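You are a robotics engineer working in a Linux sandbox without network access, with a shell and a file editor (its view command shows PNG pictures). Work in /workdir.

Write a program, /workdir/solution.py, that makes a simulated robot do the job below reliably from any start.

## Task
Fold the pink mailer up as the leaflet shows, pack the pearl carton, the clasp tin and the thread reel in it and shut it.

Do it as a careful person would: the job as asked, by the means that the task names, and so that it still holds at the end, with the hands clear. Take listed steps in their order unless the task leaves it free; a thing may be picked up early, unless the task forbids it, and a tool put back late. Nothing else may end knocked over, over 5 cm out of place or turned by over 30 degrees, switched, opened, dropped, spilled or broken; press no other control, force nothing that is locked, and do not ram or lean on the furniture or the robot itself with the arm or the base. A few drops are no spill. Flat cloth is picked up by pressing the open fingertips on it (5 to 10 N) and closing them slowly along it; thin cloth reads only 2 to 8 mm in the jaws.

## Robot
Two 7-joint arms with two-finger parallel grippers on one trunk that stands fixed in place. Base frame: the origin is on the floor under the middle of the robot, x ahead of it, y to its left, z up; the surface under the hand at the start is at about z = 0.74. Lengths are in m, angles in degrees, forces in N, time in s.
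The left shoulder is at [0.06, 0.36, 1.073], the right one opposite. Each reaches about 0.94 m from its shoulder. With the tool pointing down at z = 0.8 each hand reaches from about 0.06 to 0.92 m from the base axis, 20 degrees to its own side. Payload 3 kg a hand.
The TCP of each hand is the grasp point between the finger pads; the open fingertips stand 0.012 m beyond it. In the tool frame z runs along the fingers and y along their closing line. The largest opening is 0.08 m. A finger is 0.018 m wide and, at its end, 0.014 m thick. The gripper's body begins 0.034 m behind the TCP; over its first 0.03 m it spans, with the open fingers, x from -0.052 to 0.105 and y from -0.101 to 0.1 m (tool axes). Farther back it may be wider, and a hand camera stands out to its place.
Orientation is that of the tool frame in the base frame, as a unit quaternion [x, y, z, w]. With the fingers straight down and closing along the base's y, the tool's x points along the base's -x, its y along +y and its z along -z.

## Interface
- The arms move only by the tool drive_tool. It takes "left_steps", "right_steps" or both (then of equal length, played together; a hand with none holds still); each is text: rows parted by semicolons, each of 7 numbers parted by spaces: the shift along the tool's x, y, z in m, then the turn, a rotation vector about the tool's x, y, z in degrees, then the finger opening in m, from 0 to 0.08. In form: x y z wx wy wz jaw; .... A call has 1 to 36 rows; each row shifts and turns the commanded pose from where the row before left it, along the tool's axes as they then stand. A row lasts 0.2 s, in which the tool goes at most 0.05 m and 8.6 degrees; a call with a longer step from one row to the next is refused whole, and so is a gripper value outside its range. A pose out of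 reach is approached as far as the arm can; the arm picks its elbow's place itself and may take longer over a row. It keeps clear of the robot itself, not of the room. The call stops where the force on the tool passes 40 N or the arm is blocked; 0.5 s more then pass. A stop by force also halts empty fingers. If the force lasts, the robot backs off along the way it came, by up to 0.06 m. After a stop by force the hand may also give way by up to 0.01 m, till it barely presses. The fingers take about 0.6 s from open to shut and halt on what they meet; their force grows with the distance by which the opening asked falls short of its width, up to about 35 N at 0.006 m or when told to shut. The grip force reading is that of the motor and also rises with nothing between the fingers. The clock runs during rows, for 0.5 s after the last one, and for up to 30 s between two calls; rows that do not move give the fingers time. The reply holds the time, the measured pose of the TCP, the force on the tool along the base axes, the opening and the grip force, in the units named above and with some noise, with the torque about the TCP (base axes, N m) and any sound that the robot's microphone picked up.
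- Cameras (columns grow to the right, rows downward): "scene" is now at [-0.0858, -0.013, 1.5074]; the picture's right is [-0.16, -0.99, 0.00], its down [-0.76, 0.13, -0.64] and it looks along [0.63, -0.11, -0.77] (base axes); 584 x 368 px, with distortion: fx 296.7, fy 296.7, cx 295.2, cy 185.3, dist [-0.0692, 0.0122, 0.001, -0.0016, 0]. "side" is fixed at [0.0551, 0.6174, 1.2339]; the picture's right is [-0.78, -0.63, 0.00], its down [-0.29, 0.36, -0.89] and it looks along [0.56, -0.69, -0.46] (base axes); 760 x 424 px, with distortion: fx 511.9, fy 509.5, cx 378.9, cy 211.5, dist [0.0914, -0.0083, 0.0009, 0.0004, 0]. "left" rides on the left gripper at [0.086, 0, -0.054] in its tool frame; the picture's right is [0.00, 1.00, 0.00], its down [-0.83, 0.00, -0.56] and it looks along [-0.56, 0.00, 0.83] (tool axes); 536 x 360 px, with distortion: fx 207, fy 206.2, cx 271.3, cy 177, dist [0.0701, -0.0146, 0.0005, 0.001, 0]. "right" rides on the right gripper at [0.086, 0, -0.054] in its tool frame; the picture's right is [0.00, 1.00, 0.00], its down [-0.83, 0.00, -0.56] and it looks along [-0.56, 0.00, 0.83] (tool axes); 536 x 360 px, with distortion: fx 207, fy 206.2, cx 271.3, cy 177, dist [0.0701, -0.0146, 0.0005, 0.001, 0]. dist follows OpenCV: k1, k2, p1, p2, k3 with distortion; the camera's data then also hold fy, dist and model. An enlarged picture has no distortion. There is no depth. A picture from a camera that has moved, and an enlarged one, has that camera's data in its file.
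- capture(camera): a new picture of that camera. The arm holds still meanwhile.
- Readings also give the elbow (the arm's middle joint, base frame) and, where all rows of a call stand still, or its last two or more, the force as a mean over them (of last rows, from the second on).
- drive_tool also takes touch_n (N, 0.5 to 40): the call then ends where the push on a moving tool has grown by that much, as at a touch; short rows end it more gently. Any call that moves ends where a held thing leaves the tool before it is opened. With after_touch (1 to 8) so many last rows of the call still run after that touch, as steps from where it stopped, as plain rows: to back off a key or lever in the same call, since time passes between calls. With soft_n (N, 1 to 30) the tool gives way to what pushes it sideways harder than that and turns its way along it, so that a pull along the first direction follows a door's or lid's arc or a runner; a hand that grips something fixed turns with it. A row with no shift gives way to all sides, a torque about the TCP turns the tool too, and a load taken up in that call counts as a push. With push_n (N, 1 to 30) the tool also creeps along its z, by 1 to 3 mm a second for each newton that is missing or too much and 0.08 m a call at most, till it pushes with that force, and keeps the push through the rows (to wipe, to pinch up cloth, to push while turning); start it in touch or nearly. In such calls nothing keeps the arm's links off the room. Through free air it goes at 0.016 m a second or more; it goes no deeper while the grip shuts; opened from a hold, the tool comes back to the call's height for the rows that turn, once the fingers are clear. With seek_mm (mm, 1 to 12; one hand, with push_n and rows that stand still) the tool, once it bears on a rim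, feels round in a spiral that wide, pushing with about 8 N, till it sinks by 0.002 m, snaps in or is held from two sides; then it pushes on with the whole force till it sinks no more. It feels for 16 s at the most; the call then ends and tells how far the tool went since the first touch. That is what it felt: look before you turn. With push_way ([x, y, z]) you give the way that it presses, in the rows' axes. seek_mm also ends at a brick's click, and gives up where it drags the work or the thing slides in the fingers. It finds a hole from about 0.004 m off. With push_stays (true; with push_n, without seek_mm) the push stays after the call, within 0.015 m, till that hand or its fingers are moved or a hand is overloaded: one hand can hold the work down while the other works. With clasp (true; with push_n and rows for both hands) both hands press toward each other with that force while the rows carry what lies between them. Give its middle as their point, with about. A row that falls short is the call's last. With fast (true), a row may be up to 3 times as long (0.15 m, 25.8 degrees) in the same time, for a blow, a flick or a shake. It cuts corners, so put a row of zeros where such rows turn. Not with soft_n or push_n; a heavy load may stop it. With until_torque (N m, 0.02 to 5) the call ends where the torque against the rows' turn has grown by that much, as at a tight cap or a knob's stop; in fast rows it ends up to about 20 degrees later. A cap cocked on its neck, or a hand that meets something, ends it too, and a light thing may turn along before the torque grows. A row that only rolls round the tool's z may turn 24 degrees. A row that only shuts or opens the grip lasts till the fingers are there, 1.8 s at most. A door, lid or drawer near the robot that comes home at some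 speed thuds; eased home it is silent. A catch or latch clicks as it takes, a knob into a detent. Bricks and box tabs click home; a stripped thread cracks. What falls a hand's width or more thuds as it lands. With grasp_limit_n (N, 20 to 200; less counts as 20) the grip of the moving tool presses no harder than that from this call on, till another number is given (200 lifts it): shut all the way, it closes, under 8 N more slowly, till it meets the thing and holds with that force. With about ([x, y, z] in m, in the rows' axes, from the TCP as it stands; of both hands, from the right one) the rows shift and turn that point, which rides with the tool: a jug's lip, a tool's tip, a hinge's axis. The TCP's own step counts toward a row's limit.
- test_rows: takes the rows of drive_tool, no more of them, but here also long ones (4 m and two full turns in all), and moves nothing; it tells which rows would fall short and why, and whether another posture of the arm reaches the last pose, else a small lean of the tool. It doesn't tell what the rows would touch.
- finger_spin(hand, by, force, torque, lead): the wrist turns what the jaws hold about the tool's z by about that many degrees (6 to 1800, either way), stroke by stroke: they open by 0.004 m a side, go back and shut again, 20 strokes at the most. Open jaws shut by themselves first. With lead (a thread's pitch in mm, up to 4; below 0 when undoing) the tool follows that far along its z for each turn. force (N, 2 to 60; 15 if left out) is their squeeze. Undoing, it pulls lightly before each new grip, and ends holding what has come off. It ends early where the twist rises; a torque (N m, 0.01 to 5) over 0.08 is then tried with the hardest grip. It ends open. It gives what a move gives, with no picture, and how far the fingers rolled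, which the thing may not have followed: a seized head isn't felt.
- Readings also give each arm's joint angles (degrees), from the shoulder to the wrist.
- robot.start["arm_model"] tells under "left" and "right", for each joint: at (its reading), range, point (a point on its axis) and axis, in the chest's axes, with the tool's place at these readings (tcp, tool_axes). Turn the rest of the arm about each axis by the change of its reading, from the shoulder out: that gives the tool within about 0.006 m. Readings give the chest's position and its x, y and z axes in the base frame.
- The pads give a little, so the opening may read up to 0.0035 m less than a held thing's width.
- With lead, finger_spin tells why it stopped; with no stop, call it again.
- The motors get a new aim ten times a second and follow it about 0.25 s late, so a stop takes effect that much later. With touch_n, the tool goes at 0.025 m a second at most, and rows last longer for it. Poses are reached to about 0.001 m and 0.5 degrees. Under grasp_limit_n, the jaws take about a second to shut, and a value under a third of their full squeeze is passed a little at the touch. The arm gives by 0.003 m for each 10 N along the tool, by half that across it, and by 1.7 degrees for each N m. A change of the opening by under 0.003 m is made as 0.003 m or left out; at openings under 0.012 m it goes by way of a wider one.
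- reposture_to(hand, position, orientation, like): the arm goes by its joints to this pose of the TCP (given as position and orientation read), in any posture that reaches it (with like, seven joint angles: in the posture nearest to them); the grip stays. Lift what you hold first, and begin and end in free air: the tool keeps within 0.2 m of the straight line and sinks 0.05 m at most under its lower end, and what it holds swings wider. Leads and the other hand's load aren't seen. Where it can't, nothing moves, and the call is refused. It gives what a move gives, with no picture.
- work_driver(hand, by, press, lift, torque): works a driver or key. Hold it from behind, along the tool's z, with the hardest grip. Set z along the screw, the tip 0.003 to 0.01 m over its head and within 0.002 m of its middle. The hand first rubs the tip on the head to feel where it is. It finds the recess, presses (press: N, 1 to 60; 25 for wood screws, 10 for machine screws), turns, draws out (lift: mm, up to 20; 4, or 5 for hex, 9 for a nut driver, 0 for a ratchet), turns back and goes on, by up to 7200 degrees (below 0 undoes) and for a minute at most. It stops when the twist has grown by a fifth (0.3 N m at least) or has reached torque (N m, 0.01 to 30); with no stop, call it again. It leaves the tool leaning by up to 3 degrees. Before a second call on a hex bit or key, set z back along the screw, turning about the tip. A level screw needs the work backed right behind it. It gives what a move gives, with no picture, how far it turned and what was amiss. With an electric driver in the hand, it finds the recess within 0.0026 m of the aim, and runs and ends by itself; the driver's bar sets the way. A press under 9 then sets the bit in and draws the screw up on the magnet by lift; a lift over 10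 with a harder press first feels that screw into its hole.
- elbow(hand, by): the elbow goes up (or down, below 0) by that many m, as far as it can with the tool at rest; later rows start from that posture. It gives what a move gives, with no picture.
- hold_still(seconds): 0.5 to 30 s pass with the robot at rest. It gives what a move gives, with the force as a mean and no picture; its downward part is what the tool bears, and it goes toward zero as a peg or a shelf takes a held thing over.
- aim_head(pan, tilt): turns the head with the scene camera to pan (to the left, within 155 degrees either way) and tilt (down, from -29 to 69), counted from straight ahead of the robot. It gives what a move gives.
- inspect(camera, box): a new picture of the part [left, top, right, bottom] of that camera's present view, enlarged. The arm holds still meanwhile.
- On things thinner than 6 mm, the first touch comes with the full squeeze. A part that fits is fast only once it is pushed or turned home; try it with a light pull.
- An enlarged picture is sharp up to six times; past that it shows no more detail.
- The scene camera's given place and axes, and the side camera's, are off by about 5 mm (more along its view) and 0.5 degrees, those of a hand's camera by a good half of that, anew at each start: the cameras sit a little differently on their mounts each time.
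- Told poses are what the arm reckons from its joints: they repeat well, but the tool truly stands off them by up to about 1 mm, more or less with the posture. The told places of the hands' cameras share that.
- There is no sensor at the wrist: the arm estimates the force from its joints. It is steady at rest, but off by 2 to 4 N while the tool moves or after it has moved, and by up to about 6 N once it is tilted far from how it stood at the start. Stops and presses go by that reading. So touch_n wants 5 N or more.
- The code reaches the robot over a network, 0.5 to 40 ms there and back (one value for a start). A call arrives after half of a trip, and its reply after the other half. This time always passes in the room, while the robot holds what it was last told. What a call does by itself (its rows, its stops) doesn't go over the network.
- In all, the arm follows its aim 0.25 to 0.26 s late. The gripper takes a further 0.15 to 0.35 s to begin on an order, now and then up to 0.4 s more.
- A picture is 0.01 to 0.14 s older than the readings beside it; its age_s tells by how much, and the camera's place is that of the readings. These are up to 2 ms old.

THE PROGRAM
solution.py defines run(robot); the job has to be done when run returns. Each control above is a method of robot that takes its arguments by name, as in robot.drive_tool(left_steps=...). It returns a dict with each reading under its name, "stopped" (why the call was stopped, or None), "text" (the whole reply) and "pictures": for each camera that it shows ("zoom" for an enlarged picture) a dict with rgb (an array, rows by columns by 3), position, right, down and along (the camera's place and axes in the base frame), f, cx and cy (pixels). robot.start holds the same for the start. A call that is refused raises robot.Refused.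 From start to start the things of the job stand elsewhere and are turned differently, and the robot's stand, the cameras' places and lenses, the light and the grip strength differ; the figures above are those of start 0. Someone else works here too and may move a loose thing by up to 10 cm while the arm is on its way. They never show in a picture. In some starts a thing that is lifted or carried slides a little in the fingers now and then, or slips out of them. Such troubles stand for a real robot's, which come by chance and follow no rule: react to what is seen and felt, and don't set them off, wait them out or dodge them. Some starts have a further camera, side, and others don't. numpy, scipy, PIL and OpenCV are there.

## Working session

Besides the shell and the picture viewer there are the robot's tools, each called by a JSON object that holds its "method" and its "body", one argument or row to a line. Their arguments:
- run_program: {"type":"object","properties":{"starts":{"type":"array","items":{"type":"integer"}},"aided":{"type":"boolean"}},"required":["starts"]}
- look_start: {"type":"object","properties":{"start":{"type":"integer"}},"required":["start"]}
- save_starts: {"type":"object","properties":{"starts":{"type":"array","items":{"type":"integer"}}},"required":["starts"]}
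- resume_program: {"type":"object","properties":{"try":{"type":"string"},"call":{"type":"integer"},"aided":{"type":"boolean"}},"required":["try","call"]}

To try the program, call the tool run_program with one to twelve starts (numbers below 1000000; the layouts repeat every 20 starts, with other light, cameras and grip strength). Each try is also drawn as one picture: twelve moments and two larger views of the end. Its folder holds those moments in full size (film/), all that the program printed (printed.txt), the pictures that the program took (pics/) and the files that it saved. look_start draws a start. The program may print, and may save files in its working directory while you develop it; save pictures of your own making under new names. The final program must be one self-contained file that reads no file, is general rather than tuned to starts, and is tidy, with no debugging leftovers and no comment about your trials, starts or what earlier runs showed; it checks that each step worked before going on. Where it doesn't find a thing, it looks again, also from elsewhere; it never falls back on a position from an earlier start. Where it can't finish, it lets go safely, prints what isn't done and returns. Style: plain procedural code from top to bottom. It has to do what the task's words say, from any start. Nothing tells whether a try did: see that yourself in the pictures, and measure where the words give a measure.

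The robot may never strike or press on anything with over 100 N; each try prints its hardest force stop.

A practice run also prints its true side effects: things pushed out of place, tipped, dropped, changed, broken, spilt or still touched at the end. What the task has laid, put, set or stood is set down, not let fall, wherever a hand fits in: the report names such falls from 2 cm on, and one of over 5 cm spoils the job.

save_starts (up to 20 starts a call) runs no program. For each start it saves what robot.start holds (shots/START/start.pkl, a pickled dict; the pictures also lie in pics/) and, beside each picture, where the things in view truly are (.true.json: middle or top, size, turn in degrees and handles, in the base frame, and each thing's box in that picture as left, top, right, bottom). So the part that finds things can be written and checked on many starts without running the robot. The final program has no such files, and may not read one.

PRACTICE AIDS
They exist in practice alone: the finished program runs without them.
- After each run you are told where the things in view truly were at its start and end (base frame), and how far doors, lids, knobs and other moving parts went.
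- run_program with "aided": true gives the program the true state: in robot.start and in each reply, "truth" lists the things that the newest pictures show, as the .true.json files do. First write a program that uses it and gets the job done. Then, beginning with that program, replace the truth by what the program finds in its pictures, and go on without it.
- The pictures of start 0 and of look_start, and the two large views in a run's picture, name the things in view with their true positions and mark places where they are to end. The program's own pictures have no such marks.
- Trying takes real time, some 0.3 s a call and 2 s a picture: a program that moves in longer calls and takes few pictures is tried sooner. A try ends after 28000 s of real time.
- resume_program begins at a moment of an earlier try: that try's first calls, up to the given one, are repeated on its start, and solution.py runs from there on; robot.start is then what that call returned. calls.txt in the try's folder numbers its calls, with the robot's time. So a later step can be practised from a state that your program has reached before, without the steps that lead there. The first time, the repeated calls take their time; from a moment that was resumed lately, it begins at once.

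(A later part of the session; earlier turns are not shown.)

{"method": "run_program", "body": {
  "starts": [21,22,23,24,25,26,27,28,29,31,32,35],
  "aided": true
}}

```text
start 21: the program ran to its end; ended at 1162 s after 472 calls; force stops 0; side effects: none; picture: runs/092_start21/film.png
truly, at the start (base frame, m): pink mailer middle [0.502, 0.123, 0.741], turned -52.0 degrees; pearl carton middle [0.445, -0.362, 0.759], turned -175.0 degrees; pink mailer inside top [0.505, 0.125, 0.743], turned -52.0 degrees; clasp tin middle [0.439, -0.282, 0.758], turned -179.0 degrees; thread reel middle [0.446, -0.202, 0.758], turned -179.0 degrees; pink mailer back wall middle [0.569, 0.176, 0.741], turned to -0.0 degrees (shut 90.0, open 0.0); pink mailer lid middle [0.635, 0.228, 0.741], turned to -0.0 degrees (shut 90.0, open 0.0); pink mailer right back ear middle [0.636, 0.09, 0.741], turned to 0.0 degrees (shut 90.0, open 0.0); pink mailer right lid wing middle [0.697, 0.15, 0.741], turned to 0.0 degrees (shut 90.0, open 0.0); pink mailer left back ear middle [0.5, 0.26, 0.741], turned to 0.0 degrees (shut 90.0, open 0.0); pink mailer right outer wall middle [0.577, 0.029, 0.741], turned to -0.0 degrees (shut 90.0, open 0.0); pink mailer left lid wing middle [0.573, 0.307, 0.741], turned to 0.0 degrees (shut 90.0, open 0.0); pink mailer tuck flap middle [0.698, 0.278, 0.741], turned to -0.0 degrees (shut 90.0, open 0.0); pink mailer right wall top middle [0.598, 0.001, 0.741], turned to 0.0 degrees (shut 90.0, open 0.0); pink mailer left outer wall middle [0.427, 0.217, 0.741], turned to -0.0 degrees (shut 90.0, open 0.0); beige project board middle [0.444, -0.282, 0.745], turned -179.0 degrees
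truly, at the end (base frame, m): pink mailer middle [0.502, 0.207, 0.741], turned -84.0 degrees; pearl carton middle [0.5, 0.235, 0.752], turned -174.0 degrees; pink mailer inside top [0.506, 0.208, 0.743], turned -84.0 degrees; clasp tin middle [0.504, 0.181, 0.751], turned -172.0 degrees; thread reel middle [0.495, 0.235, 0.769], turned -128.0 degrees; beige project board middle [0.444, -0.282, 0.745], turned -179.0 degrees; pink mailer right wall top middle [0.511, 0.122, 0.805], turned to 88.7 degrees (shut 90.0, open 0.0); pink mailer left wall top middle [0.494, 0.292, 0.805], turned to 89.1 degrees (shut 90.0, open 0.0); pink mailer right outer wall middle [0.511, 0.119, 0.773], turned to 89.6 degrees (shut 90.0, open 0.0); pink mailer right front ear middle [0.48, 0.119, 0.772], turned to 89.5 degrees (shut 90.0, open 0.0); pink mailer left outer wall middle [0.494, 0.295, 0.773], turned to 89.6 degrees (shut 90.0, open 0.0); pink mailer right inner wall middle [0.51, 0.126, 0.774], turned to 90.7 degrees (shut 90.0, open 0.0); pink mailer left back ear middle [0.523, 0.295, 0.771], turned to 89.5 degrees (shut 90.0, open 0.0); pink mailer right back ear middle [0.54, 0.125, 0.771], turned to 89.5 degrees (shut 90.0, open 0.0); pink mailer right lid wing middle [0.511, 0.133, 0.779], turned to 95.8 degrees (shut 90.0, open 0.0); teal t-shirt middle [0.706, -0.462, 0.776], its own corners (two of the hem, then the upper outer ends) [[0.71, -0.541, 0.745], [0.702, -0.469, 0.745], [0.804, -0.412, 0.745], [0.629, -0.516, 0.745]], the middle of its top edge [0.729, -0.378, 0.749], 20% lying open
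truly, parts that move: pink mailer back wall turns from 90 (shut) to 0 (open) degrees: -0 at the start, -0.1 to 136.8 on the way, 91 at the end; pink mailer lid turns from 90 (shut) to 0 (open) degrees: -0 at the start, -6.2 to 91.5 on the way, 91.5 at the end; pink mailer right back ear turns from 90 (shut) to 0 (open) degrees: 0 at the start, -3.2 to 130.7 on the way, 89.5 at the end; pink mailer right lid wing turns from 90 (shut) to 0 (open) degrees: 0 at the start, -18.7 to 162.2 on the way, 95.8 at the end; pink mailer left back ear turns from 90 (shut) to 0 (open) degrees: 0 at the start, -1.2 to 138.1 on the way, 89.5 at the end; pink mailer right outer wall turns from 90 (shut) to 0 (open) degrees: -0 at the start, -0.1 to 90.4 on the way, 89.6 at the end; pink mailer left lid wing turns from 90 (shut) to 0 (open) degrees: 0 at the start, -0.6 to 161.3 on the way, 95.7 at the end; pink mailer tuck flap turns from 90 (shut) to 0 (open) degrees: -0 at the start, -0 to 117.7 on the way, 88.1 at the end
Trying to pack the clasp tin: the clasp tin is not in the jaws
The mailer is folded up, packed and shut.

start 22: the program ran to its end; ended at 1292 s after 550 calls; force stops 0; side effects: none; picture: runs/092_start22/film.png
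truly, at the start (base frame, m): pink mailer middle [0.602, 0.192, 0.741], turned -71.0 degrees; pearl carton middle [0.641, -0.178, 0.759], turned -83.0 degrees; pink mailer inside top [0.606, 0.193, 0.743], turned -71.0 degrees; clasp tin middle [0.561, -0.187, 0.758], turned -87.0 degrees; thread reel middle [0.481, -0.183, 0.758], turned -87.0 degrees; pink mailer left outer wall middle [0.563, 0.305, 0.741], turned to -0.0 degrees (shut 90.0, open 0.0); pink mailer left wall top middle [0.551, 0.338, 0.741], turned to 0.0 degrees (shut 90.0, open 0.0); pink mailer left inner wall middle [0.54, 0.371, 0.741], turned to 0.0 degrees (shut 90.0, open 0.0); pink mailer left back ear middle [0.646, 0.323, 0.741], turned to 0.0 degrees (shut 90.0, open 0.0); pink mailer left front ear middle [0.487, 0.267, 0.741], turned to -0.0 degrees (shut 90.0, open 0.0); pink mailer back wall middle [0.683, 0.221, 0.741], turned to -0.0 degrees (shut 90.0, open 0.0); pink mailer front wall middle [0.522, 0.164, 0.741], turned to 0.0 degrees (shut 90.0, open 0.0); beige project board middle [0.561, -0.182, 0.745], turned -87.0 degrees; pink mailer left lid wing middle [0.729, 0.343, 0.741], turned to 0.0 degrees (shut 90.0, open 0.0); pink mailer lid middle [0.762, 0.248, 0.741], turned to -0.0 degrees (shut 90.0, open 0.0); pink mailer right outer wall middle [0.642, 0.079, 0.741], turned to -0.0 degrees (shut 90.0, open 0.0)
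truly, at the end (base frame, m): pink mailer middle [0.509, 0.203, 0.741], turned -94.0 degrees; pearl carton middle [0.641, -0.178, 0.759], turned -83.0 degrees; pink mailer inside top [0.513, 0.202, 0.743], turned -94.0 degrees; clasp tin middle [0.561, -0.187, 0.758], turned -87.0 degrees; thread reel middle [0.481, -0.183, 0.758], turned -87.0 degrees; beige project board middle [0.561, -0.182, 0.745], turned -87.0 degrees; pink mailer right inner wall middle [0.496, 0.018, 0.763], turned to -0.6 degrees (shut 90.0, open 0.0); pink mailer right lid wing middle [0.583, 0.097, 0.854], turned to -9.2 degrees (shut 90.0, open 0.0); pink mailer left inner wall middle [0.522, 0.391, 0.743], turned to 0.1 degrees (shut 90.0, open 0.0); pink mailer right wall top middle [0.498, 0.049, 0.747], turned to 25.7 degrees (shut 90.0, open 0.0); pink mailer left lid wing middle [0.594, 0.297, 0.855], turned to -1.3 degrees (shut 90.0, open 0.0); pink mailer left wall top middle [0.519, 0.357, 0.742], turned to 0.2 degrees (shut 90.0, open 0.0); pink mailer right back ear middle [0.541, 0.105, 0.775], turned to 63.6 degrees (shut 90.0, open 0.0); pink mailer right outer wall middle [0.501, 0.083, 0.743], turned to 3.2 degrees (shut 90.0, open 0.0); pink mailer left front ear middle [0.455, 0.315, 0.771], turned to 0.4 degrees (shut 90.0, open 0.0); pink mailer right front ear middle [0.465, 0.12, 0.777], turned to 89.1 degrees (shut 90.0, open 0.0)
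truly, parts that move: pink mailer left outer wall turns from 90 (shut) to 0 (open) degrees: -0 at the start, -0 to 2.7 on the way, 0.5 at the end; pink mailer left wall top turns from 90 (shut) to 0 (open) degrees: 0 at the start, 0 to 0.4 on the way, 0.2 at the end; pink mailer left inner wall turns from 90 (shut) to 0 (open) degrees: 0 at the start, 0 to 0.2 on the way, 0.1 at the end; pink mailer left back ear turns from 90 (shut) to 0 (open) degrees: 0 at the start, -1.3 to 129.3 on the way, 72.9 at the end; pink mailer left front ear turns from 90 (shut) to 0 (open) degrees: -0 at the start, -0 to 1.7 on the way, 0.4 at the end; pink mailer back wall turns from 90 (shut) to 0 (open) degrees: -0 at the start, -0.7 to 136.2 on the way, 78.7 at the end; pink mailer front wall turns from 90 (shut) to 0 (open) degrees: 0 at the start, 0 to 127.9 on the way, 75.9 at the end; pink mailer left lid wing turns from 90 (shut) to 0 (open) degrees: 0 at the start, -1.4 to 0 on the way, -1.3 at the end
Stopped: four tries to close the right side have failed. Not done: close the right side; close the left side; pack the pearl carton; pack the clasp tin; pack the thread reel; fold the flap and the right wing; fold the left wing; shut the lid.

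start 23: the program ran to its end; ended at 397 s after 165 calls; force stops 0; side effects: none; picture: runs/092_start23/film.png
truly, at the start (base frame, m): pink mailer middle [0.428, 0.09, 0.741], turned -133.0 degrees; pearl carton middle [0.561, -0.243, 0.759], turned -95.0 degrees; pink mailer inside top [0.431, 0.087, 0.743], turned -133.0 degrees; clasp tin middle [0.481, -0.235, 0.758], turned -99.0 degrees; thread reel middle [0.404, -0.213, 0.758], turned -99.0 degrees; pink mailer left outer wall middle [0.51, 0.177, 0.741], turned to -0.0 degrees (shut 90.0, open 0.0); pink mailer left wall top middle [0.533, 0.203, 0.741], turned to 0.0 degrees (shut 90.0, open 0.0); pink mailer left inner wall middle [0.557, 0.228, 0.741], turned to 0.0 degrees (shut 90.0, open 0.0); pink mailer left back ear middle [0.563, 0.112, 0.741], turned to 0.0 degrees (shut 90.0, open 0.0); pink mailer left front ear middle [0.44, 0.227, 0.741], turned to -0.0 degrees (shut 90.0, open 0.0); pink mailer back wall middle [0.49, 0.031, 0.741], turned to -0.0 degrees (shut 90.0, open 0.0); pink mailer left lid wing middle [0.62, 0.047, 0.741], turned to 0.0 degrees (shut 90.0, open 0.0); pink mailer front wall middle [0.365, 0.148, 0.741], turned to 0.0 degrees (shut 90.0, open 0.0); pink mailer lid middle [0.551, -0.026, 0.741], turned to -0.0 degrees (shut 90.0, open 0.0); teal t-shirt middle [0.706, -0.462, 0.776], its own corners (two of the hem, then the upper outer ends) [[0.71, -0.541, 0.745], [0.702, -0.469, 0.745], [0.804, -0.412, 0.745], [0.629, -0.516, 0.745]], the middle of its top edge [0.729, -0.378, 0.749], 20% lying open; beige project board middle [0.482, -0.23, 0.745], turned -99.0 degrees
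truly, at the end (base frame, m): pink mailer middle [0.386, 0.165, 0.742], turned -94.0 degrees; pearl carton middle [0.561, -0.243, 0.759], turned -95.0 degrees; pink mailer inside top [0.39, 0.165, 0.743], turned -94.0 degrees; clasp tin middle [0.481, -0.235, 0.758], turned -99.0 degrees; thread reel middle [0.404, -0.213, 0.758], turned -99.0 degrees; beige project board middle [0.482, -0.23, 0.745], turned -99.0 degrees; pink mailer right inner wall middle [0.372, -0.024, 0.742], turned to 0.1 degrees (shut 90.0, open 0.0); pink mailer right wall top middle [0.375, 0.01, 0.742], turned to -0.0 degrees (shut 90.0, open 0.0); pink mailer right back ear middle [0.462, 0.05, 0.742], turned to 0.1 degrees (shut 90.0, open 0.0); pink mailer right lid wing middle [0.548, 0.052, 0.742], turned to 0.1 degrees (shut 90.0, open 0.0); pink mailer right outer wall middle [0.377, 0.045, 0.742], turned to 0.0 degrees (shut 90.0, open 0.0); pink mailer left inner wall middle [0.4, 0.353, 0.742], turned to 0.1 degrees (shut 90.0, open 0.0); pink mailer right front ear middle [0.317, 0.061, 0.771], turned to 0.0 degrees (shut 90.0, open 0.0); teal t-shirt middle [0.706, -0.462, 0.776], its own corners (two of the hem, then the upper outer ends) [[0.71, -0.541, 0.745], [0.702, -0.469, 0.745], [0.804, -0.412, 0.745], [0.629, -0.516, 0.745]], the middle of its top edge [0.729, -0.378, 0.749], 20% lying open; pink mailer left wall top middle [0.398, 0.319, 0.742], turned to 0.0 degrees (shut 90.0, open 0.0); white basket middle [0.715, -0.465, 0.782], turned 0.0 degrees
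truly, parts that move: pink mailer left outer wall turns from 90 (shut) to 0 (open) degrees: -0 at the start, -0 to 0.2 on the way, 0 at the end; pink mailer left wall top turns from 90 (shut) to 0 (open) degrees: 0 at the start, 0 to 0.2 on the way, 0 at the end; pink mailer left inner wall turns from 90 (shut) to 0 (open) degrees: 0 at the start, 0 to 0.1 on the way, 0.1 at the end; pink mailer left back ear turns from 90 (shut) to 0 (open) degrees: 0 at the start, 0 to 0.2 on the way, 0.2 at the end; pink mailer left front ear turns from 90 (shut) to 0 (open) degrees: -0 at the start, -0 to -0 on the way, 0 at the end; pink mailer back wall turns from 90 (shut) to 0 (open) degrees: -0 at the start, -0.1 to 0.4 on the way, -0 at the end; pink mailer left lid wing turns from 90 (shut) to 0 (open) degrees: 0 at the start, 0 to 0 on the way, 0 at the end; pink mailer front wall turns from 90 (shut) to 0 (open) degrees: 0 at the start, 0 to 129.5 on the way, 76.8 at the end
Stopped: four tries to stand the front wall up have failed. Not done: stand the front wall up; stand the back wall up; fold the first ear in; close the right side; close the left side; pack the pearl carton; pack the clasp tin; pack the thread reel; fold the flap and the right wing; fold the left wing; shut the lid.

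start 24: the program ran to its end; ended at 410 s after 173 calls; force stops 0; side effects: none; picture: runs/092_start24/film.png
truly, at the start (base frame, m): pink mailer middle [0.496, 0.002, 0.741], turned -48.0 degrees; pearl carton middle [0.543, -0.244, 0.759], turned -87.0 degrees; pink mailer inside top [0.499, 0.005, 0.743], turned -48.0 degrees; clasp tin middle [0.463, -0.247, 0.758], turned -91.0 degrees; thread reel middle [0.383, -0.237, 0.758], turned -91.0 degrees; pink mailer left back ear middle [0.486, 0.14, 0.741], turned to 0.0 degrees (shut 90.0, open 0.0); pink mailer left outer wall middle [0.416, 0.091, 0.741], turned to -0.0 degrees (shut 90.0, open 0.0); pink mailer back wall middle [0.56, 0.06, 0.741], turned to -0.0 degrees (shut 90.0, open 0.0); pink mailer left wall top middle [0.393, 0.117, 0.741], turned to 0.0 degrees (shut 90.0, open 0.0); pink mailer left inner wall middle [0.37, 0.143, 0.741], turned to 0.0 degrees (shut 90.0, open 0.0); pink mailer left front ear middle [0.361, 0.027, 0.741], turned to -0.0 degrees (shut 90.0, open 0.0); pink mailer left lid wing middle [0.555, 0.191, 0.741], turned to 0.0 degrees (shut 90.0, open 0.0); pink mailer front wall middle [0.433, -0.055, 0.741], turned to 0.0 degrees (shut 90.0, open 0.0); pink mailer lid middle [0.622, 0.116, 0.741], turned to -0.0 degrees (shut 90.0, open 0.0); beige project board middle [0.463, -0.242, 0.745], turned -91.0 degrees; pink mailer right back ear middle [0.632, -0.022, 0.741], turned to 0.0 degrees (shut 90.0, open 0.0)
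truly, at the end (base frame, m): pink mailer middle [0.381, 0.165, 0.742], turned -89.0 degrees; pearl carton middle [0.543, -0.244, 0.759], turned -87.0 degrees; pink mailer inside top [0.385, 0.165, 0.743], turned -89.0 degrees; clasp tin middle [0.463, -0.247, 0.758], turned -91.0 degrees; thread reel middle [0.383, -0.237, 0.758], turned -91.0 degrees; beige project board middle [0.463, -0.242, 0.745], turned -91.0 degrees; pink mailer right inner wall middle [0.385, -0.024, 0.742], turned to 0.0 degrees (shut 90.0, open 0.0); pink mailer right wall top middle [0.384, 0.01, 0.742], turned to -0.0 degrees (shut 90.0, open 0.0); pink mailer right back ear middle [0.467, 0.058, 0.742], turned to 0.3 degrees (shut 90.0, open 0.0); pink mailer right outer wall middle [0.384, 0.045, 0.742], turned to 0.3 degrees (shut 90.0, open 0.0); pink mailer right lid wing middle [0.553, 0.069, 0.742], turned to 0.2 degrees (shut 90.0, open 0.0); pink mailer right front ear middle [0.322, 0.054, 0.771], turned to 0.0 degrees (shut 90.0, open 0.0); pink mailer left inner wall middle [0.376, 0.354, 0.742], turned to 0.0 degrees (shut 90.0, open 0.0); pink mailer left wall top middle [0.377, 0.319, 0.742], turned to 0.0 degrees (shut 90.0, open 0.0); pink mailer left back ear middle [0.462, 0.275, 0.742], turned to 0.2 degrees (shut 90.0, open 0.0); teal t-shirt middle [0.706, -0.512, 0.776], its own corners (two of the hem, then the upper outer ends) [[0.71, -0.591, 0.745], [0.702, -0.519, 0.745], [0.804, -0.462, 0.745], [0.629, -0.566, 0.745]], the middle of its top edge [0.729, -0.428, 0.749], 20% lying open
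truly, parts that move: pink mailer left back ear turns from 90 (shut) to 0 (open) degrees: 0 at the start, 0 to 0.2 on the way, 0.2 at the end; pink mailer left outer wall turns from 90 (shut) to 0 (open) degrees: -0 at the start, -0 to 0.2 on the way, 0.1 at the end; pink mailer back wall turns from 90 (shut) to 0 (open) degrees: -0 at the start, -0.1 to 0.1 on the way, -0 at the end; pink mailer left wall top turns from 90 (shut) to 0 (open) degrees: 0 at the start, 0 to 0 on the way, 0 at the end; pink mailer left inner wall turns from 90 (shut) to 0 (open) degrees: 0 at the start, 0 to 0 on the way, 0 at the end; pink mailer left front ear turns from 90 (shut) to 0 (open) degrees: -0 at the start, -0 to -0 on the way, 0 at the end; pink mailer left lid wing turns from 90 (shut) to 0 (open) degrees: 0 at the start, 0 to 0 on the way, 0 at the end; pink mailer front wall turns from 90 (shut) to 0 (open) degrees: 0 at the start, 0 to 129.6 on the way, 76.8 at the end
Stopped: four tries to stand the front wall up have failed. Not done: stand the front wall up; stand the back wall up; fold the first ear in; close the right side; close the left side; pack the pearl carton; pack the clasp tin; pack the thread reel; fold the flap and the right wing; fold the left wing; shut the lid.

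start 25: the program ran to its end; ended at 412 s after 189 calls; force stops 0; side effects: none; picture: runs/092_start25/film.png
truly, at the start (base frame, m): pink mailer middle [0.521, 0.209, 0.741], turned 138.0 degrees; pearl carton middle [0.461, -0.355, 0.759], turned 179.0 degrees; pink mailer inside top [0.518, 0.206, 0.743], turned 138.0 degrees; clasp tin middle [0.463, -0.275, 0.758], turned 175.0 degrees; thread reel middle [0.479, -0.196, 0.758], turned 175.0 degrees; pink mailer back wall middle [0.463, 0.146, 0.741], turned to -0.0 degrees (shut 90.0, open 0.0); pink mailer left back ear middle [0.545, 0.074, 0.741], turned to 0.0 degrees (shut 90.0, open 0.0); pink mailer left outer wall middle [0.61, 0.128, 0.741], turned to -0.0 degrees (shut 90.0, open 0.0); pink mailer lid middle [0.407, 0.083, 0.741], turned to -0.0 degrees (shut 90.0, open 0.0); beige project board middle [0.468, -0.276, 0.745], turned 175.0 degrees; pink mailer left lid wing middle [0.481, 0.016, 0.741], turned to 0.0 degrees (shut 90.0, open 0.0); pink mailer right back ear middle [0.384, 0.22, 0.741], turned to 0.0 degrees (shut 90.0, open 0.0); pink mailer left wall top middle [0.635, 0.105, 0.741], turned to 0.0 degrees (shut 90.0, open 0.0); pink mailer front wall middle [0.578, 0.272, 0.741], turned to 0.0 degrees (shut 90.0, open 0.0); pink mailer right outer wall middle [0.432, 0.29, 0.741], turned to -0.0 degrees (shut 90.0, open 0.0); pink mailer left front ear middle [0.658, 0.198, 0.741], turned to -0.0 degrees (shut 90.0, open 0.0)
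truly, at the end (base frame, m): pink mailer middle [0.42, 0.17, 0.742], turned -92.0 degrees; pearl carton middle [0.461, -0.355, 0.759], turned 179.0 degrees; pink mailer inside top [0.424, 0.17, 0.743], turned -92.0 degrees; clasp tin middle [0.463, -0.275, 0.758], turned 175.0 degrees; thread reel middle [0.479, -0.196, 0.758], turned 175.0 degrees; beige project board middle [0.468, -0.276, 0.745], turned 175.0 degrees; pink mailer right inner wall middle [0.414, -0.019, 0.742], turned to 0.0 degrees (shut 90.0, open 0.0); pink mailer right wall top middle [0.415, 0.015, 0.742], turned to -0.0 degrees (shut 90.0, open 0.0); pink mailer right back ear middle [0.501, 0.058, 0.742], turned to 0.1 degrees (shut 90.0, open 0.0); pink mailer right outer wall middle [0.417, 0.05, 0.742], turned to 0.1 degrees (shut 90.0, open 0.0); pink mailer left inner wall middle [0.426, 0.359, 0.742], turned to 0.0 degrees (shut 90.0, open 0.0); pink mailer right front ear middle [0.356, 0.063, 0.771], turned to 0.1 degrees (shut 90.0, open 0.0); pink mailer right lid wing middle [0.587, 0.064, 0.742], turned to 0.1 degrees (shut 90.0, open 0.0); pink mailer left wall top middle [0.425, 0.325, 0.742], turned to 0.2 degrees (shut 90.0, open 0.0); pink mailer left outer wall middle [0.424, 0.29, 0.742], turned to 0.0 degrees (shut 90.0, open 0.0); teal t-shirt middle [0.756, -0.462, 0.776], its own corners (two of the hem, then the upper outer ends) [[0.76, -0.541, 0.745], [0.752, -0.469, 0.745], [0.854, -0.413, 0.745], [0.679, -0.517, 0.745]], the middle of its top edge [0.779, -0.378, 0.749], 20% lying open
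truly, parts that move: pink mailer back wall turns from 90 (shut) to 0 (open) degrees: -0 at the start, -0.1 to -0 on the way, -0 at the end; pink mailer left back ear turns from 90 (shut) to 0 (open) degrees: 0 at the start, 0 to 0.1 on the way, 0.1 at the end; pink mailer left outer wall turns from 90 (shut) to 0 (open) degrees: -0 at the start, -0 to -0 on the way, 0 at the end; pink mailer lid turns from 90 (shut) to 0 (open) degrees: -0 at the start, -0 to -0 on the way, 0 at the end; pink mailer left lid wing turns from 90 (shut) to 0 (open) degrees: 0 at the start, 0 to 0.1 on the way, 0.1 at the end; pink mailer right back ear turns from 90 (shut) to 0 (open) degrees: 0 at the start, 0 to 0.1 on the way, 0.1 at the end; pink mailer left wall top turns from 90 (shut) to 0 (open) degrees: 0 at the start, 0 to 0.2 on the way, 0.2 at the end; pink mailer front wall turns from 90 (shut) to 0 (open) degrees: 0 at the start, 0 to 129.3 on the way, 76.6 at the end
Stopped: four tries to stand the front wall up have failed. Not done: stand the front wall up; stand the back wall up; fold the first ear in; close the right side; close the left side; pack the pearl carton; pack the clasp tin; pack the thread reel; fold the flap and the right wing; fold the left wing; shut the lid.

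start 26: the program ran to its end; ended at 1158 s after 490 calls; force stops 0; side effects: none; picture: runs/092_start26/film.png
truly, at the start (base frame, m): pink mailer middle [0.508, 0.197, 0.741], turned -117.0 degrees; pearl carton middle [0.659, -0.17, 0.759], turned -82.0 degrees; pink mailer inside top [0.511, 0.195, 0.743], turned -117.0 degrees; clasp tin middle [0.579, -0.18, 0.758], turned -86.0 degrees; thread reel middle [0.499, -0.177, 0.758], turned -86.0 degrees; teal t-shirt middle [0.706, -0.412, 0.776], its own corners (two of the hem, then the upper outer ends) [[0.71, -0.491, 0.745], [0.702, -0.419, 0.745], [0.804, -0.363, 0.745], [0.629, -0.467, 0.745]], the middle of its top edge [0.729, -0.328, 0.749], 20% lying open; beige project board middle [0.579, -0.175, 0.745], turned -86.0 degrees; white basket middle [0.715, -0.415, 0.782], turned 0.0 degrees; pink mailer left back ear middle [0.632, 0.257, 0.741], turned to 0.0 degrees (shut 90.0, open 0.0); pink mailer left lid wing middle [0.704, 0.211, 0.741], turned to 0.0 degrees (shut 90.0, open 0.0); mailer leaflet middle [0.887, 0.153, 0.873], turned -99.0 degrees; pink mailer back wall middle [0.584, 0.159, 0.741], turned to -0.0 degrees (shut 90.0, open 0.0); pink mailer left outer wall middle [0.562, 0.304, 0.741], turned to -0.0 degrees (shut 90.0, open 0.0); pink mailer lid middle [0.659, 0.121, 0.741], turned to -0.0 degrees (shut 90.0, open 0.0); pink mailer left wall top middle [0.577, 0.335, 0.741], turned to 0.0 degrees (shut 90.0, open 0.0); pink mailer left inner wall middle [0.593, 0.366, 0.741], turned to 0.0 degrees (shut 90.0, open 0.0)
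truly, at the end (base frame, m): pink mailer middle [0.501, 0.195, 0.741], turned -90.0 degrees; pearl carton middle [0.505, 0.223, 0.752], turned -178.0 degrees; pink mailer inside top [0.505, 0.195, 0.743], turned -90.0 degrees; clasp tin middle [0.502, 0.169, 0.751], turned -42.0 degrees; thread reel middle [0.498, 0.224, 0.769], turned -41.0 degrees; beige project board middle [0.58, -0.175, 0.745], turned -86.0 degrees; pink mailer right wall top middle [0.501, 0.11, 0.805], turned to 88.9 degrees (shut 90.0, open 0.0); teal t-shirt middle [0.706, -0.412, 0.776], its own corners (two of the hem, then the upper outer ends) [[0.71, -0.491, 0.745], [0.702, -0.419, 0.745], [0.804, -0.363, 0.745], [0.629, -0.467, 0.745]], the middle of its top edge [0.729, -0.328, 0.749], 20% lying open; pink mailer right outer wall middle [0.501, 0.107, 0.773], turned to 89.6 degrees (shut 90.0, open 0.0); white basket middle [0.715, -0.415, 0.782], turned 0.0 degrees; pink mailer right front ear middle [0.471, 0.11, 0.772], turned to 89.5 degrees (shut 90.0, open 0.0); pink mailer right back ear middle [0.531, 0.11, 0.771], turned to 89.5 degrees (shut 90.0, open 0.0); pink mailer right inner wall middle [0.501, 0.114, 0.774], turned to 90.4 degrees (shut 90.0, open 0.0); pink mailer right lid wing middle [0.503, 0.121, 0.779], turned to 96.9 degrees (shut 90.0, open 0.0); pink mailer left wall top middle [0.502, 0.281, 0.804], turned to 91.0 degrees (shut 90.0, open 0.0); pink mailer left outer wall middle [0.502, 0.284, 0.773], turned to 89.6 degrees (shut 90.0, open 0.0)
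truly, parts that move: pink mailer left back ear turns from 90 (shut) to 0 (open) degrees: 0 at the start, -1.2 to 139.7 on the way, 89.5 at the end; pink mailer left lid wing turns from 90 (shut) to 0 (open) degrees: 0 at the start, -1 to 163.5 on the way, 97.6 at the end; pink mailer back wall turns from 90 (shut) to 0 (open) degrees: -0 at the start, -0.1 to 136.5 on the way, 91 at the end; pink mailer left outer wall turns from 90 (shut) to 0 (open) degrees: -0 at the start, -0 to 90.4 on the way, 89.6 at the end; pink mailer lid turns from 90 (shut) to 0 (open) degrees: -0 at the start, -6.1 to 91.5 on the way, 91.5 at the end; pink mailer left wall top turns from 90 (shut) to 0 (open) degrees: 0 at the start, 0 to 99.4 on the way, 91 at the end; pink mailer left inner wall turns from 90 (shut) to 0 (open) degrees: 0 at the start, 0 to 98.7 on the way, 88.3 at the end; pink mailer left front ear turns from 90 (shut) to 0 (open) degrees: -0 at the start, -0 to 143.2 on the way, 89.5 at the end
The mailer is folded up, packed and shut.

start 27: the program ran to its end; ended at 967 s after 396 calls; force stops 0; side effects: none; picture: runs/092_start27/film.png
truly, at the start (base frame, m): pink mailer middle [0.457, 0.122, 0.741], turned -69.0 degrees; pearl carton middle [0.375, -0.188, 0.759], turned 93.0 degrees; pink mailer inside top [0.461, 0.123, 0.743], turned -69.0 degrees; clasp tin middle [0.455, -0.185, 0.758], turned 89.0 degrees; thread reel middle [0.535, -0.195, 0.758], turned 89.0 degrees; beige project board middle [0.455, -0.19, 0.745], turned 89.0 degrees; teal t-shirt middle [0.706, -0.412, 0.776], its own corners (two of the hem, then the upper outer ends) [[0.71, -0.491, 0.745], [0.702, -0.419, 0.745], [0.804, -0.363, 0.745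], [0.629, -0.467, 0.745]], the middle of its top edge [0.729, -0.328, 0.749], 20% lying open; pink mailer lid middle [0.616, 0.182, 0.741], turned to -0.0 degrees (shut 90.0, open 0.0); pink mailer back wall middle [0.537, 0.152, 0.741], turned to -0.0 degrees (shut 90.0, open 0.0); pink mailer left lid wing middle [0.581, 0.276, 0.741], turned to 0.0 degrees (shut 90.0, open 0.0); pink mailer left back ear middle [0.498, 0.253, 0.741], turned to 0.0 degrees (shut 90.0, open 0.0); white basket middle [0.715, -0.415, 0.782], turned 0.0 degrees; pink mailer tuck flap middle [0.691, 0.21, 0.741], turned to -0.0 degrees (shut 90.0, open 0.0); pink mailer right lid wing middle [0.651, 0.088, 0.741], turned to 0.0 degrees (shut 90.0, open 0.0); pink mailer right back ear middle [0.574, 0.05, 0.741], turned to 0.0 degrees (shut 90.0, open 0.0); pink mailer left outer wall middle [0.415, 0.234, 0.741], turned to -0.0 degrees (shut 90.0, open 0.0)
truly, at the end (base frame, m): pink mailer middle [0.491, 0.199, 0.741], turned -89.0 degrees; pearl carton middle [0.491, 0.231, 0.752], turned 0.0 degrees; pink mailer inside top [0.495, 0.199, 0.743], turned -89.0 degrees; clasp tin middle [0.492, 0.173, 0.751], turned 136.0 degrees; thread reel middle [0.488, 0.227, 0.769], turned 136.0 degrees; beige project board middle [0.456, -0.19, 0.745], turned 89.0 degrees; pink mailer right wall top middle [0.493, 0.114, 0.805], turned to 88.4 degrees (shut 90.0, open 0.0); teal t-shirt middle [0.706, -0.412, 0.776], its own corners (two of the hem, then the upper outer ends) [[0.71, -0.491, 0.745], [0.702, -0.419, 0.745], [0.804, -0.363, 0.745], [0.629, -0.467, 0.745]], the middle of its top edge [0.729, -0.328, 0.749], 20% lying open; pink mailer right outer wall middle [0.493, 0.111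, 0.773], turned to 89.6 degrees (shut 90.0, open 0.0); white basket middle [0.715, -0.415, 0.782], turned 0.0 degrees; pink mailer right front ear middle [0.463, 0.113, 0.772], turned to 89.5 degrees (shut 90.0, open 0.0); pink mailer right back ear middle [0.523, 0.115, 0.771], turned to 89.5 degrees (shut 90.0, open 0.0); pink mailer left wall top middle [0.49, 0.284, 0.804], turned to 90.6 degrees (shut 90.0, open 0.0); pink mailer right inner wall middle [0.493, 0.118, 0.774], turned to 91.0 degrees (shut 90.0, open 0.0); pink mailer right lid wing middle [0.494, 0.123, 0.779], turned to 92.9 degrees (shut 90.0, open 0.0); pink mailer left outer wall middle [0.489, 0.288, 0.773], turned to 89.6 degrees (shut 90.0, open 0.0)
truly, parts that move: pink mailer lid turns from 90 (shut) to 0 (open) degrees: -0 at the start, -6.4 to 91.5 on the way, 91.5 at the end; pink mailer back wall turns from 90 (shut) to 0 (open) degrees: -0 at the start, -0.1 to 136.1 on the way, 91 at the end; pink mailer left lid wing turns from 90 (shut) to 0 (open) degrees: 0 at the start, -1.3 to 161.9 on the way, 95.8 at the end; pink mailer left back ear turns from 90 (shut) to 0 (open) degrees: 0 at the start, -1.3 to 141.6 on the way, 89.5 at the end; pink mailer tuck flap turns from 90 (shut) to 0 (open) degrees: -0 at the start, -0 to 117.9 on the way, 88.1 at the end; pink mailer right lid wing turns from 90 (shut) to 0 (open) degrees: 0 at the start, -18.1 to 161.8 on the way, 92.9 at the end; pink mailer right back ear turns from 90 (shut) to 0 (open) degrees: 0 at the start, -2.2 to 131.6 on the way, 89.5 at the end; pink mailer left outer wall turns from 90 (shut) to 0 (open) degrees: -0 at the start, -0 to 90.4 on the way, 89.6 at the end
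The mailer is folded up, packed and shut.

start 28: the program ran to its end; ended at 413 s after 181 calls; force stops 0; side effects: none; picture: runs/092_start28/film.png
truly, at the start (base frame, m): pink mailer middle [0.599, 0.112, 0.741], turned -17.0 degrees; pearl carton middle [0.802, -0.183, 0.759], turned -96.0 degrees; pink mailer inside top [0.6, 0.115, 0.743], turned -17.0 degrees; clasp tin middle [0.722, -0.173, 0.758], turned -100.0 degrees; thread reel middle [0.645, -0.15, 0.758], turned -100.0 degrees; pink mailer left back ear middle [0.519, 0.223, 0.741], turned to 0.0 degrees (shut 90.0, open 0.0); pink mailer back wall middle [0.623, 0.194, 0.741], turned to -0.0 degrees (shut 90.0, open 0.0); pink mailer left outer wall middle [0.484, 0.146, 0.741], turned to -0.0 degrees (shut 90.0, open 0.0); pink mailer left wall top middle [0.45, 0.156, 0.741], turned to 0.0 degrees (shut 90.0, open 0.0); pink mailer left lid wing middle [0.551, 0.303, 0.741], turned to 0.0 degrees (shut 90.0, open 0.0); pink mailer lid middle [0.647, 0.274, 0.741], turned to -0.0 degrees (shut 90.0, open 0.0); pink mailer left inner wall middle [0.418, 0.166, 0.741], turned to 0.0 degrees (shut 90.0, open 0.0); pink mailer left front ear middle [0.471, 0.062, 0.741], turned to -0.0 degrees (shut 90.0, open 0.0); beige project board middle [0.723, -0.168, 0.745], turned -100.0 degrees; pink mailer front wall middle [0.574, 0.03, 0.741], turned to 0.0 degrees (shut 90.0, open 0.0); pink mailer right back ear middle [0.727, 0.161, 0.741], turned to 0.0 degrees (shut 90.0, open 0.0)
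truly, at the end (base frame, m): pink mailer middle [0.477, 0.161, 0.742], turned -89.0 degrees; pearl carton middle [0.802, -0.183, 0.759], turned -96.0 degrees; pink mailer inside top [0.481, 0.161, 0.743], turned -89.0 degrees; clasp tin middle [0.722, -0.173, 0.758], turned -100.0 degrees; thread reel middle [0.645, -0.15, 0.758], turned -100.0 degrees; pink mailer right inner wall middle [0.481, -0.029, 0.742], turned to 0.0 degrees (shut 90.0, open 0.0); pink mailer right wall top middle [0.48, 0.006, 0.742], turned to -0.0 degrees (shut 90.0, open 0.0); beige project board middle [0.723, -0.168, 0.745], turned -100.0 degrees; pink mailer right front ear middle [0.418, 0.051, 0.771], turned to 0.0 degrees (shut 90.0, open 0.0); pink mailer right outer wall middle [0.479, 0.041, 0.742], turned to 0.3 degrees (shut 90.0, open 0.0); pink mailer right back ear middle [0.563, 0.053, 0.742], turned to 0.3 degrees (shut 90.0, open 0.0); pink mailer left inner wall middle [0.474, 0.35, 0.742], turned to 0.1 degrees (shut 90.0, open 0.0); pink mailer right lid wing middle [0.649, 0.064, 0.742], turned to 0.3 degrees (shut 90.0, open 0.0); pink mailer left wall top middle [0.474, 0.315, 0.742], turned to 0.0 degrees (shut 90.0, open 0.0); pink mailer left outer wall middle [0.475, 0.281, 0.742], turned to 0.1 degrees (shut 90.0, open 0.0); pink mailer left front ear middle [0.414, 0.268, 0.771], turned to 0.0 degrees (shut 90.0, open 0.0)
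truly, parts that move: pink mailer left back ear turns from 90 (shut) to 0 (open) degrees: 0 at the start, 0 to 0.1 on the way, 0.1 at the end; pink mailer back wall turns from 90 (shut) to 0 (open) degrees: -0 at the start, -0.1 to 0.1 on the way, -0 at the end; pink mailer left outer wall turns from 90 (shut) to 0 (open) degrees: -0 at the start, -0 to 0.1 on the way, 0.1 at the end; pink mailer left wall top turns from 90 (shut) to 0 (open) degrees: 0 at the start, -0.1 to 0 on the way, 0 at the end; pink mailer left lid wing turns from 90 (shut) to 0 (open) degrees: 0 at the start, 0 to 0.1 on the way, 0.1 at the end; pink mailer lid turns from 90 (shut) to 0 (open) degrees: -0 at the start, -0 to -0 on the way, 0 at the end; pink mailer left inner wall turns from 90 (shut) to 0 (open) degrees: 0 at the start, 0 to 0.1 on the way, 0.1 at the end; pink mailer left front ear turns from 90 (shut) to 0 (open) degrees: -0 at the start, -0 to -0 on the way, 0 at the end
Stopped: four tries to stand the front wall up have failed. Not done: stand the front wall up; stand the back wall up; fold the first ear in; close the right side; close the left side; pack the pearl carton; pack the clasp tin; pack the thread reel; fold the flap and the right wing; fold the left wing; shut the lid.

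start 29: the program ran to its end; ended at 480 s after 236 calls; force stops 0; side effects: none; picture: runs/092_start29/film.png
truly, at the start (base frame, m): pink mailer middle [0.539, 0.158, 0.741], turned -38.0 degrees; pearl carton middle [0.621, -0.238, 0.759], turned -90.0 degrees; pink mailer inside top [0.542, 0.161, 0.743], turned -38.0 degrees; clasp tin middle [0.54, -0.238, 0.758], turned -94.0 degrees; thread reel middle [0.461, -0.224, 0.758], turned -94.0 degrees; beige project board middle [0.541, -0.233, 0.745], turned -94.0 degrees; pink mailer front wall middle [0.486, 0.091, 0.741], turned to 0.0 degrees (shut 90.0, open 0.0); pink mailer left outer wall middle [0.445, 0.233, 0.741], turned to -0.0 degrees (shut 90.0, open 0.0); pink mailer left front ear middle [0.402, 0.16, 0.741], turned to -0.0 degrees (shut 90.0, open 0.0); pink mailer back wall middle [0.592, 0.225, 0.741], turned to -0.0 degrees (shut 90.0, open 0.0); pink mailer left wall top middle [0.418, 0.254, 0.741], turned to 0.0 degrees (shut 90.0, open 0.0); pink mailer left back ear middle [0.506, 0.291, 0.741], turned to 0.0 degrees (shut 90.0, open 0.0); pink mailer left inner wall middle [0.391, 0.275, 0.741], turned to 0.0 degrees (shut 90.0, open 0.0); pink mailer right front ear middle [0.572, 0.025, 0.741], turned to -0.0 degrees (shut 90.0, open 0.0); pink mailer right outer wall middle [0.633, 0.084, 0.741], turned to -0.0 degrees (shut 90.0, open 0.0); teal t-shirt middle [0.756, -0.462, 0.776], its own corners (two of the hem, then the upper outer ends) [[0.76, -0.541, 0.745], [0.752, -0.469, 0.745], [0.854, -0.412, 0.745], [0.679, -0.516, 0.745]], the middle of its top edge [0.779, -0.378, 0.749], 20% lying open
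truly, at the end (base frame, m): pink mailer middle [0.432, 0.165, 0.742], turned -89.0 degrees; pearl carton middle [0.621, -0.238, 0.759], turned -90.0 degrees; pink mailer inside top [0.436, 0.165, 0.743], turned -89.0 degrees; clasp tin middle [0.54, -0.238, 0.758], turned -94.0 degrees; thread reel middle [0.461, -0.224, 0.758], turned -94.0 degrees; beige project board middle [0.541, -0.233, 0.745], turned -94.0 degrees; pink mailer right inner wall middle [0.436, -0.024, 0.742], turned to 0.0 degrees (shut 90.0, open 0.0); pink mailer right wall top middle [0.435, 0.01, 0.742], turned to -0.0 degrees (shut 90.0, open 0.0); pink mailer right outer wall middle [0.434, 0.045, 0.742], turned to 0.1 degrees (shut 90.0, open 0.0); pink mailer right back ear middle [0.518, 0.057, 0.742], turned to 0.3 degrees (shut 90.0, open 0.0); pink mailer right front ear middle [0.373, 0.055, 0.771], turned to 0.0 degrees (shut 90.0, open 0.0); pink mailer left inner wall middle [0.429, 0.354, 0.742], turned to -0.0 degrees (shut 90.0, open 0.0); pink mailer right lid wing middle [0.604, 0.068, 0.742], turned to 0.3 degrees (shut 90.0, open 0.0); pink mailer left wall top middle [0.43, 0.32, 0.742], turned to 0.1 degrees (shut 90.0, open 0.0); pink mailer left outer wall middle [0.43, 0.285, 0.742], turned to 0.0 degrees (shut 90.0, open 0.0); teal t-shirt middle [0.756, -0.462, 0.776], its own corners (two of the hem, then the upper outer ends) [[0.76, -0.541, 0.745], [0.752, -0.469, 0.745], [0.854, -0.412, 0.745], [0.679, -0.516, 0.745]], the middle of its top edge [0.779, -0.378, 0.749], 20% lying open
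truly, parts that move: pink mailer front wall turns from 90 (shut) to 0 (open) degrees: 0 at the start, 0 to 129.5 on the way, 76.8 at the end; pink mailer left outer wall turns from 90 (shut) to 0 (open) degrees: -0 at the start, -0 to 0.1 on the way, 0 at the end; pink mailer left front ear turns from 90 (shut) to 0 (open) degrees: -0 at the start, -0 to -0 on the way, 0 at the end; pink mailer back wall turns from 90 (shut) to 0 (open) degrees: -0 at the start, -0.2 to 0.1 on the way, -0 at the end; pink mailer left wall top turns from 90 (shut) to 0 (open) degrees: 0 at the start, 0 to 0.1 on the way, 0.1 at the end; pink mailer left back ear turns from 90 (shut) to 0 (open) degrees: 0 at the start, 0 to 0.1 on the way, 0.1 at the end; pink mailer left inner wall turns from 90 (shut) to 0 (open) degrees: 0 at the start, 0 to 0 on the way, -0 at the end; pink mailer right front ear turns from 90 (shut) to 0 (open) degrees: -0 at the start, -0 to -0 on the way, 0 at the end
Stopped: four tries to stand the front wall up have failed. Not done: stand the front wall up; stand the back wall up; fold the first ear in; close the right side; close the left side; pack the pearl carton; pack the clasp tin; pack the thread reel; fold the flap and the right wing; fold the left wing; shut the lid.

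start 31: the program ran to its end; ended at 706 s after 275 calls; force stops 3, the hardest at 43 N; side effects: none; picture: runs/092_start31/film.png
truly, at the start (base frame, m): pink mailer middle [0.425, 0.178, 0.741], turned -59.0 degrees; pearl carton middle [0.494, -0.195, 0.759], turned 89.0 degrees; pink mailer inside top [0.428, 0.18, 0.743], turned -59.0 degrees; clasp tin middle [0.575, -0.197, 0.758], turned 85.0 degrees; thread reel middle [0.654, -0.212, 0.758], turned 85.0 degrees; beige project board middle [0.574, -0.202, 0.745], turned 85.0 degrees; pink mailer lid middle [0.569, 0.266, 0.741], turned to -0.0 degrees (shut 90.0, open 0.0); pink mailer right lid wing middle [0.622, 0.181, 0.741], turned to 0.0 degrees (shut 90.0, open 0.0); pink mailer back wall middle [0.498, 0.222, 0.741], turned to -0.0 degrees (shut 90.0, open 0.0); pink mailer right back ear middle [0.553, 0.129, 0.741], turned to 0.0 degrees (shut 90.0, open 0.0); pink mailer tuck flap middle [0.638, 0.308, 0.741], turned to -0.0 degrees (shut 90.0, open 0.0); pink mailer left lid wing middle [0.517, 0.352, 0.741], turned to 0.0 degrees (shut 90.0, open 0.0); teal t-shirt middle [0.656, -0.412, 0.776], its own corners (two of the hem, then the upper outer ends) [[0.66, -0.491, 0.745], [0.652, -0.419, 0.745], [0.754, -0.362, 0.745], [0.579, -0.466, 0.745]], the middle of its top edge [0.679, -0.328, 0.749], 20% lying open; mailer leaflet middle [0.832, 0.166, 0.873], turned -99.0 degrees; pink mailer right outer wall middle [0.487, 0.075, 0.741], turned to -0.0 degrees (shut 90.0, open 0.0); pink mailer left back ear middle [0.44, 0.314, 0.741], turned to 0.0 degrees (shut 90.0, open 0.0)
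truly, at the end (base frame, m): pink mailer middle [0.526, 0.371, 0.741], turned -101.0 degrees; pearl carton middle [0.494, -0.195, 0.759], turned 89.0 degrees; pink mailer inside top [0.53, 0.37, 0.743], turned -101.0 degrees; clasp tin middle [0.575, -0.197, 0.758], turned 85.0 degrees; thread reel middle [0.654, -0.212, 0.758], turned 85.0 degrees; pink mailer left front ear middle [0.487, 0.489, 0.771], turned to 1.2 degrees (shut 90.0, open 0.0); beige project board middle [0.574, -0.202, 0.745], turned 85.0 degrees; pink mailer left lid wing middle [0.638, 0.452, 0.85], turned to -1.3 degrees (shut 90.0, open 0.0); pink mailer left inner wall middle [0.562, 0.556, 0.743], turned to 0.4 degrees (shut 90.0, open 0.0); pink mailer left wall top middle [0.555, 0.523, 0.742], turned to 0.5 degrees (shut 90.0, open 0.0); pink mailer left back ear middle [0.587, 0.456, 0.777], turned to 64.9 degrees (shut 90.0, open 0.0); pink mailer left outer wall middle [0.549, 0.489, 0.742], turned to 0.4 degrees (shut 90.0, open 0.0); pink mailer tuck flap middle [0.645, 0.348, 0.925], turned to 1.1 degrees (shut 90.0, open 0.0); pink mailer lid middle [0.618, 0.353, 0.85], turned to -0.0 degrees (shut 90.0, open 0.0); pink mailer front wall middle [0.466, 0.382, 0.772], turned to 76.3 degrees (shut 90.0, open 0.0); teal t-shirt middle [0.656, -0.412, 0.776], its own corners (two of the hem, then the upper outer ends) [[0.66, -0.491, 0.745], [0.652, -0.419, 0.745], [0.754, -0.362, 0.745], [0.579, -0.466, 0.745]], the middle of its top edge [0.679, -0.328, 0.749], 20% lying open
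truly, parts that move: pink mailer lid turns from 90 (shut) to 0 (open) degrees: -0 at the start, -0.7 to 9.8 on the way, -0 at the end; pink mailer right lid wing turns from 90 (shut) to 0 (open) degrees: 0 at the start, -18.6 to 0.1 on the way, -6.9 at the end; pink mailer back wall turns from 90 (shut) to 0 (open) degrees: -0 at the start, -0 to 136.8 on the way, 70.3 at the end; pink mailer right back ear turns from 90 (shut) to 0 (open) degrees: 0 at the start, -3.1 to 129.7 on the way, 76.2 at the end; pink mailer tuck flap turns from 90 (shut) to 0 (open) degrees: -0 at the start, -0 to 3.1 on the way, 1.1 at the end; pink mailer left lid wing turns from 90 (shut) to 0 (open) degrees: 0 at the start, -1.4 to 0.3 on the way, -1.3 at the end; pink mailer right outer wall turns from 90 (shut) to 0 (open) degrees: -0 at the start, -0 to 91.1 on the way, 52 at the end; pink mailer left back ear turns from 90 (shut) to 0 (open) degrees: 0 at the start, -1.2 to 131.1 on the way, 64.9 at the end
Trying to close the right side: stopped in row 3 (left hand): the force on the tool passed its limit at 40 N (the readings are from after the stop); the commanded pose is now the measured one
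Trying to close the right side: stopped in row 19 (right hand): the force on the tool passed its limit at 43 N (the readings are from after the stop); the commanded pose is now the measured one
Trying to close the right side: the right hand fell short
Trying to close the right side: stopped in row 19 (right hand): the force on the tool passed its limit at 42 N (the readings are from after the stop); the commanded pose is now the measured one
Stopped: four tries to close the right side have failed. Not done: close the right side; close the left side; pack the pearl carton; pack the clasp tin; pack the thread reel; fold the flap and the right wing; fold the left wing; shut the lid.

start 32: the program ran to its end; ended at 926 s after 376 calls; force stops 0; side effects: none; picture: runs/092_start32/film.png
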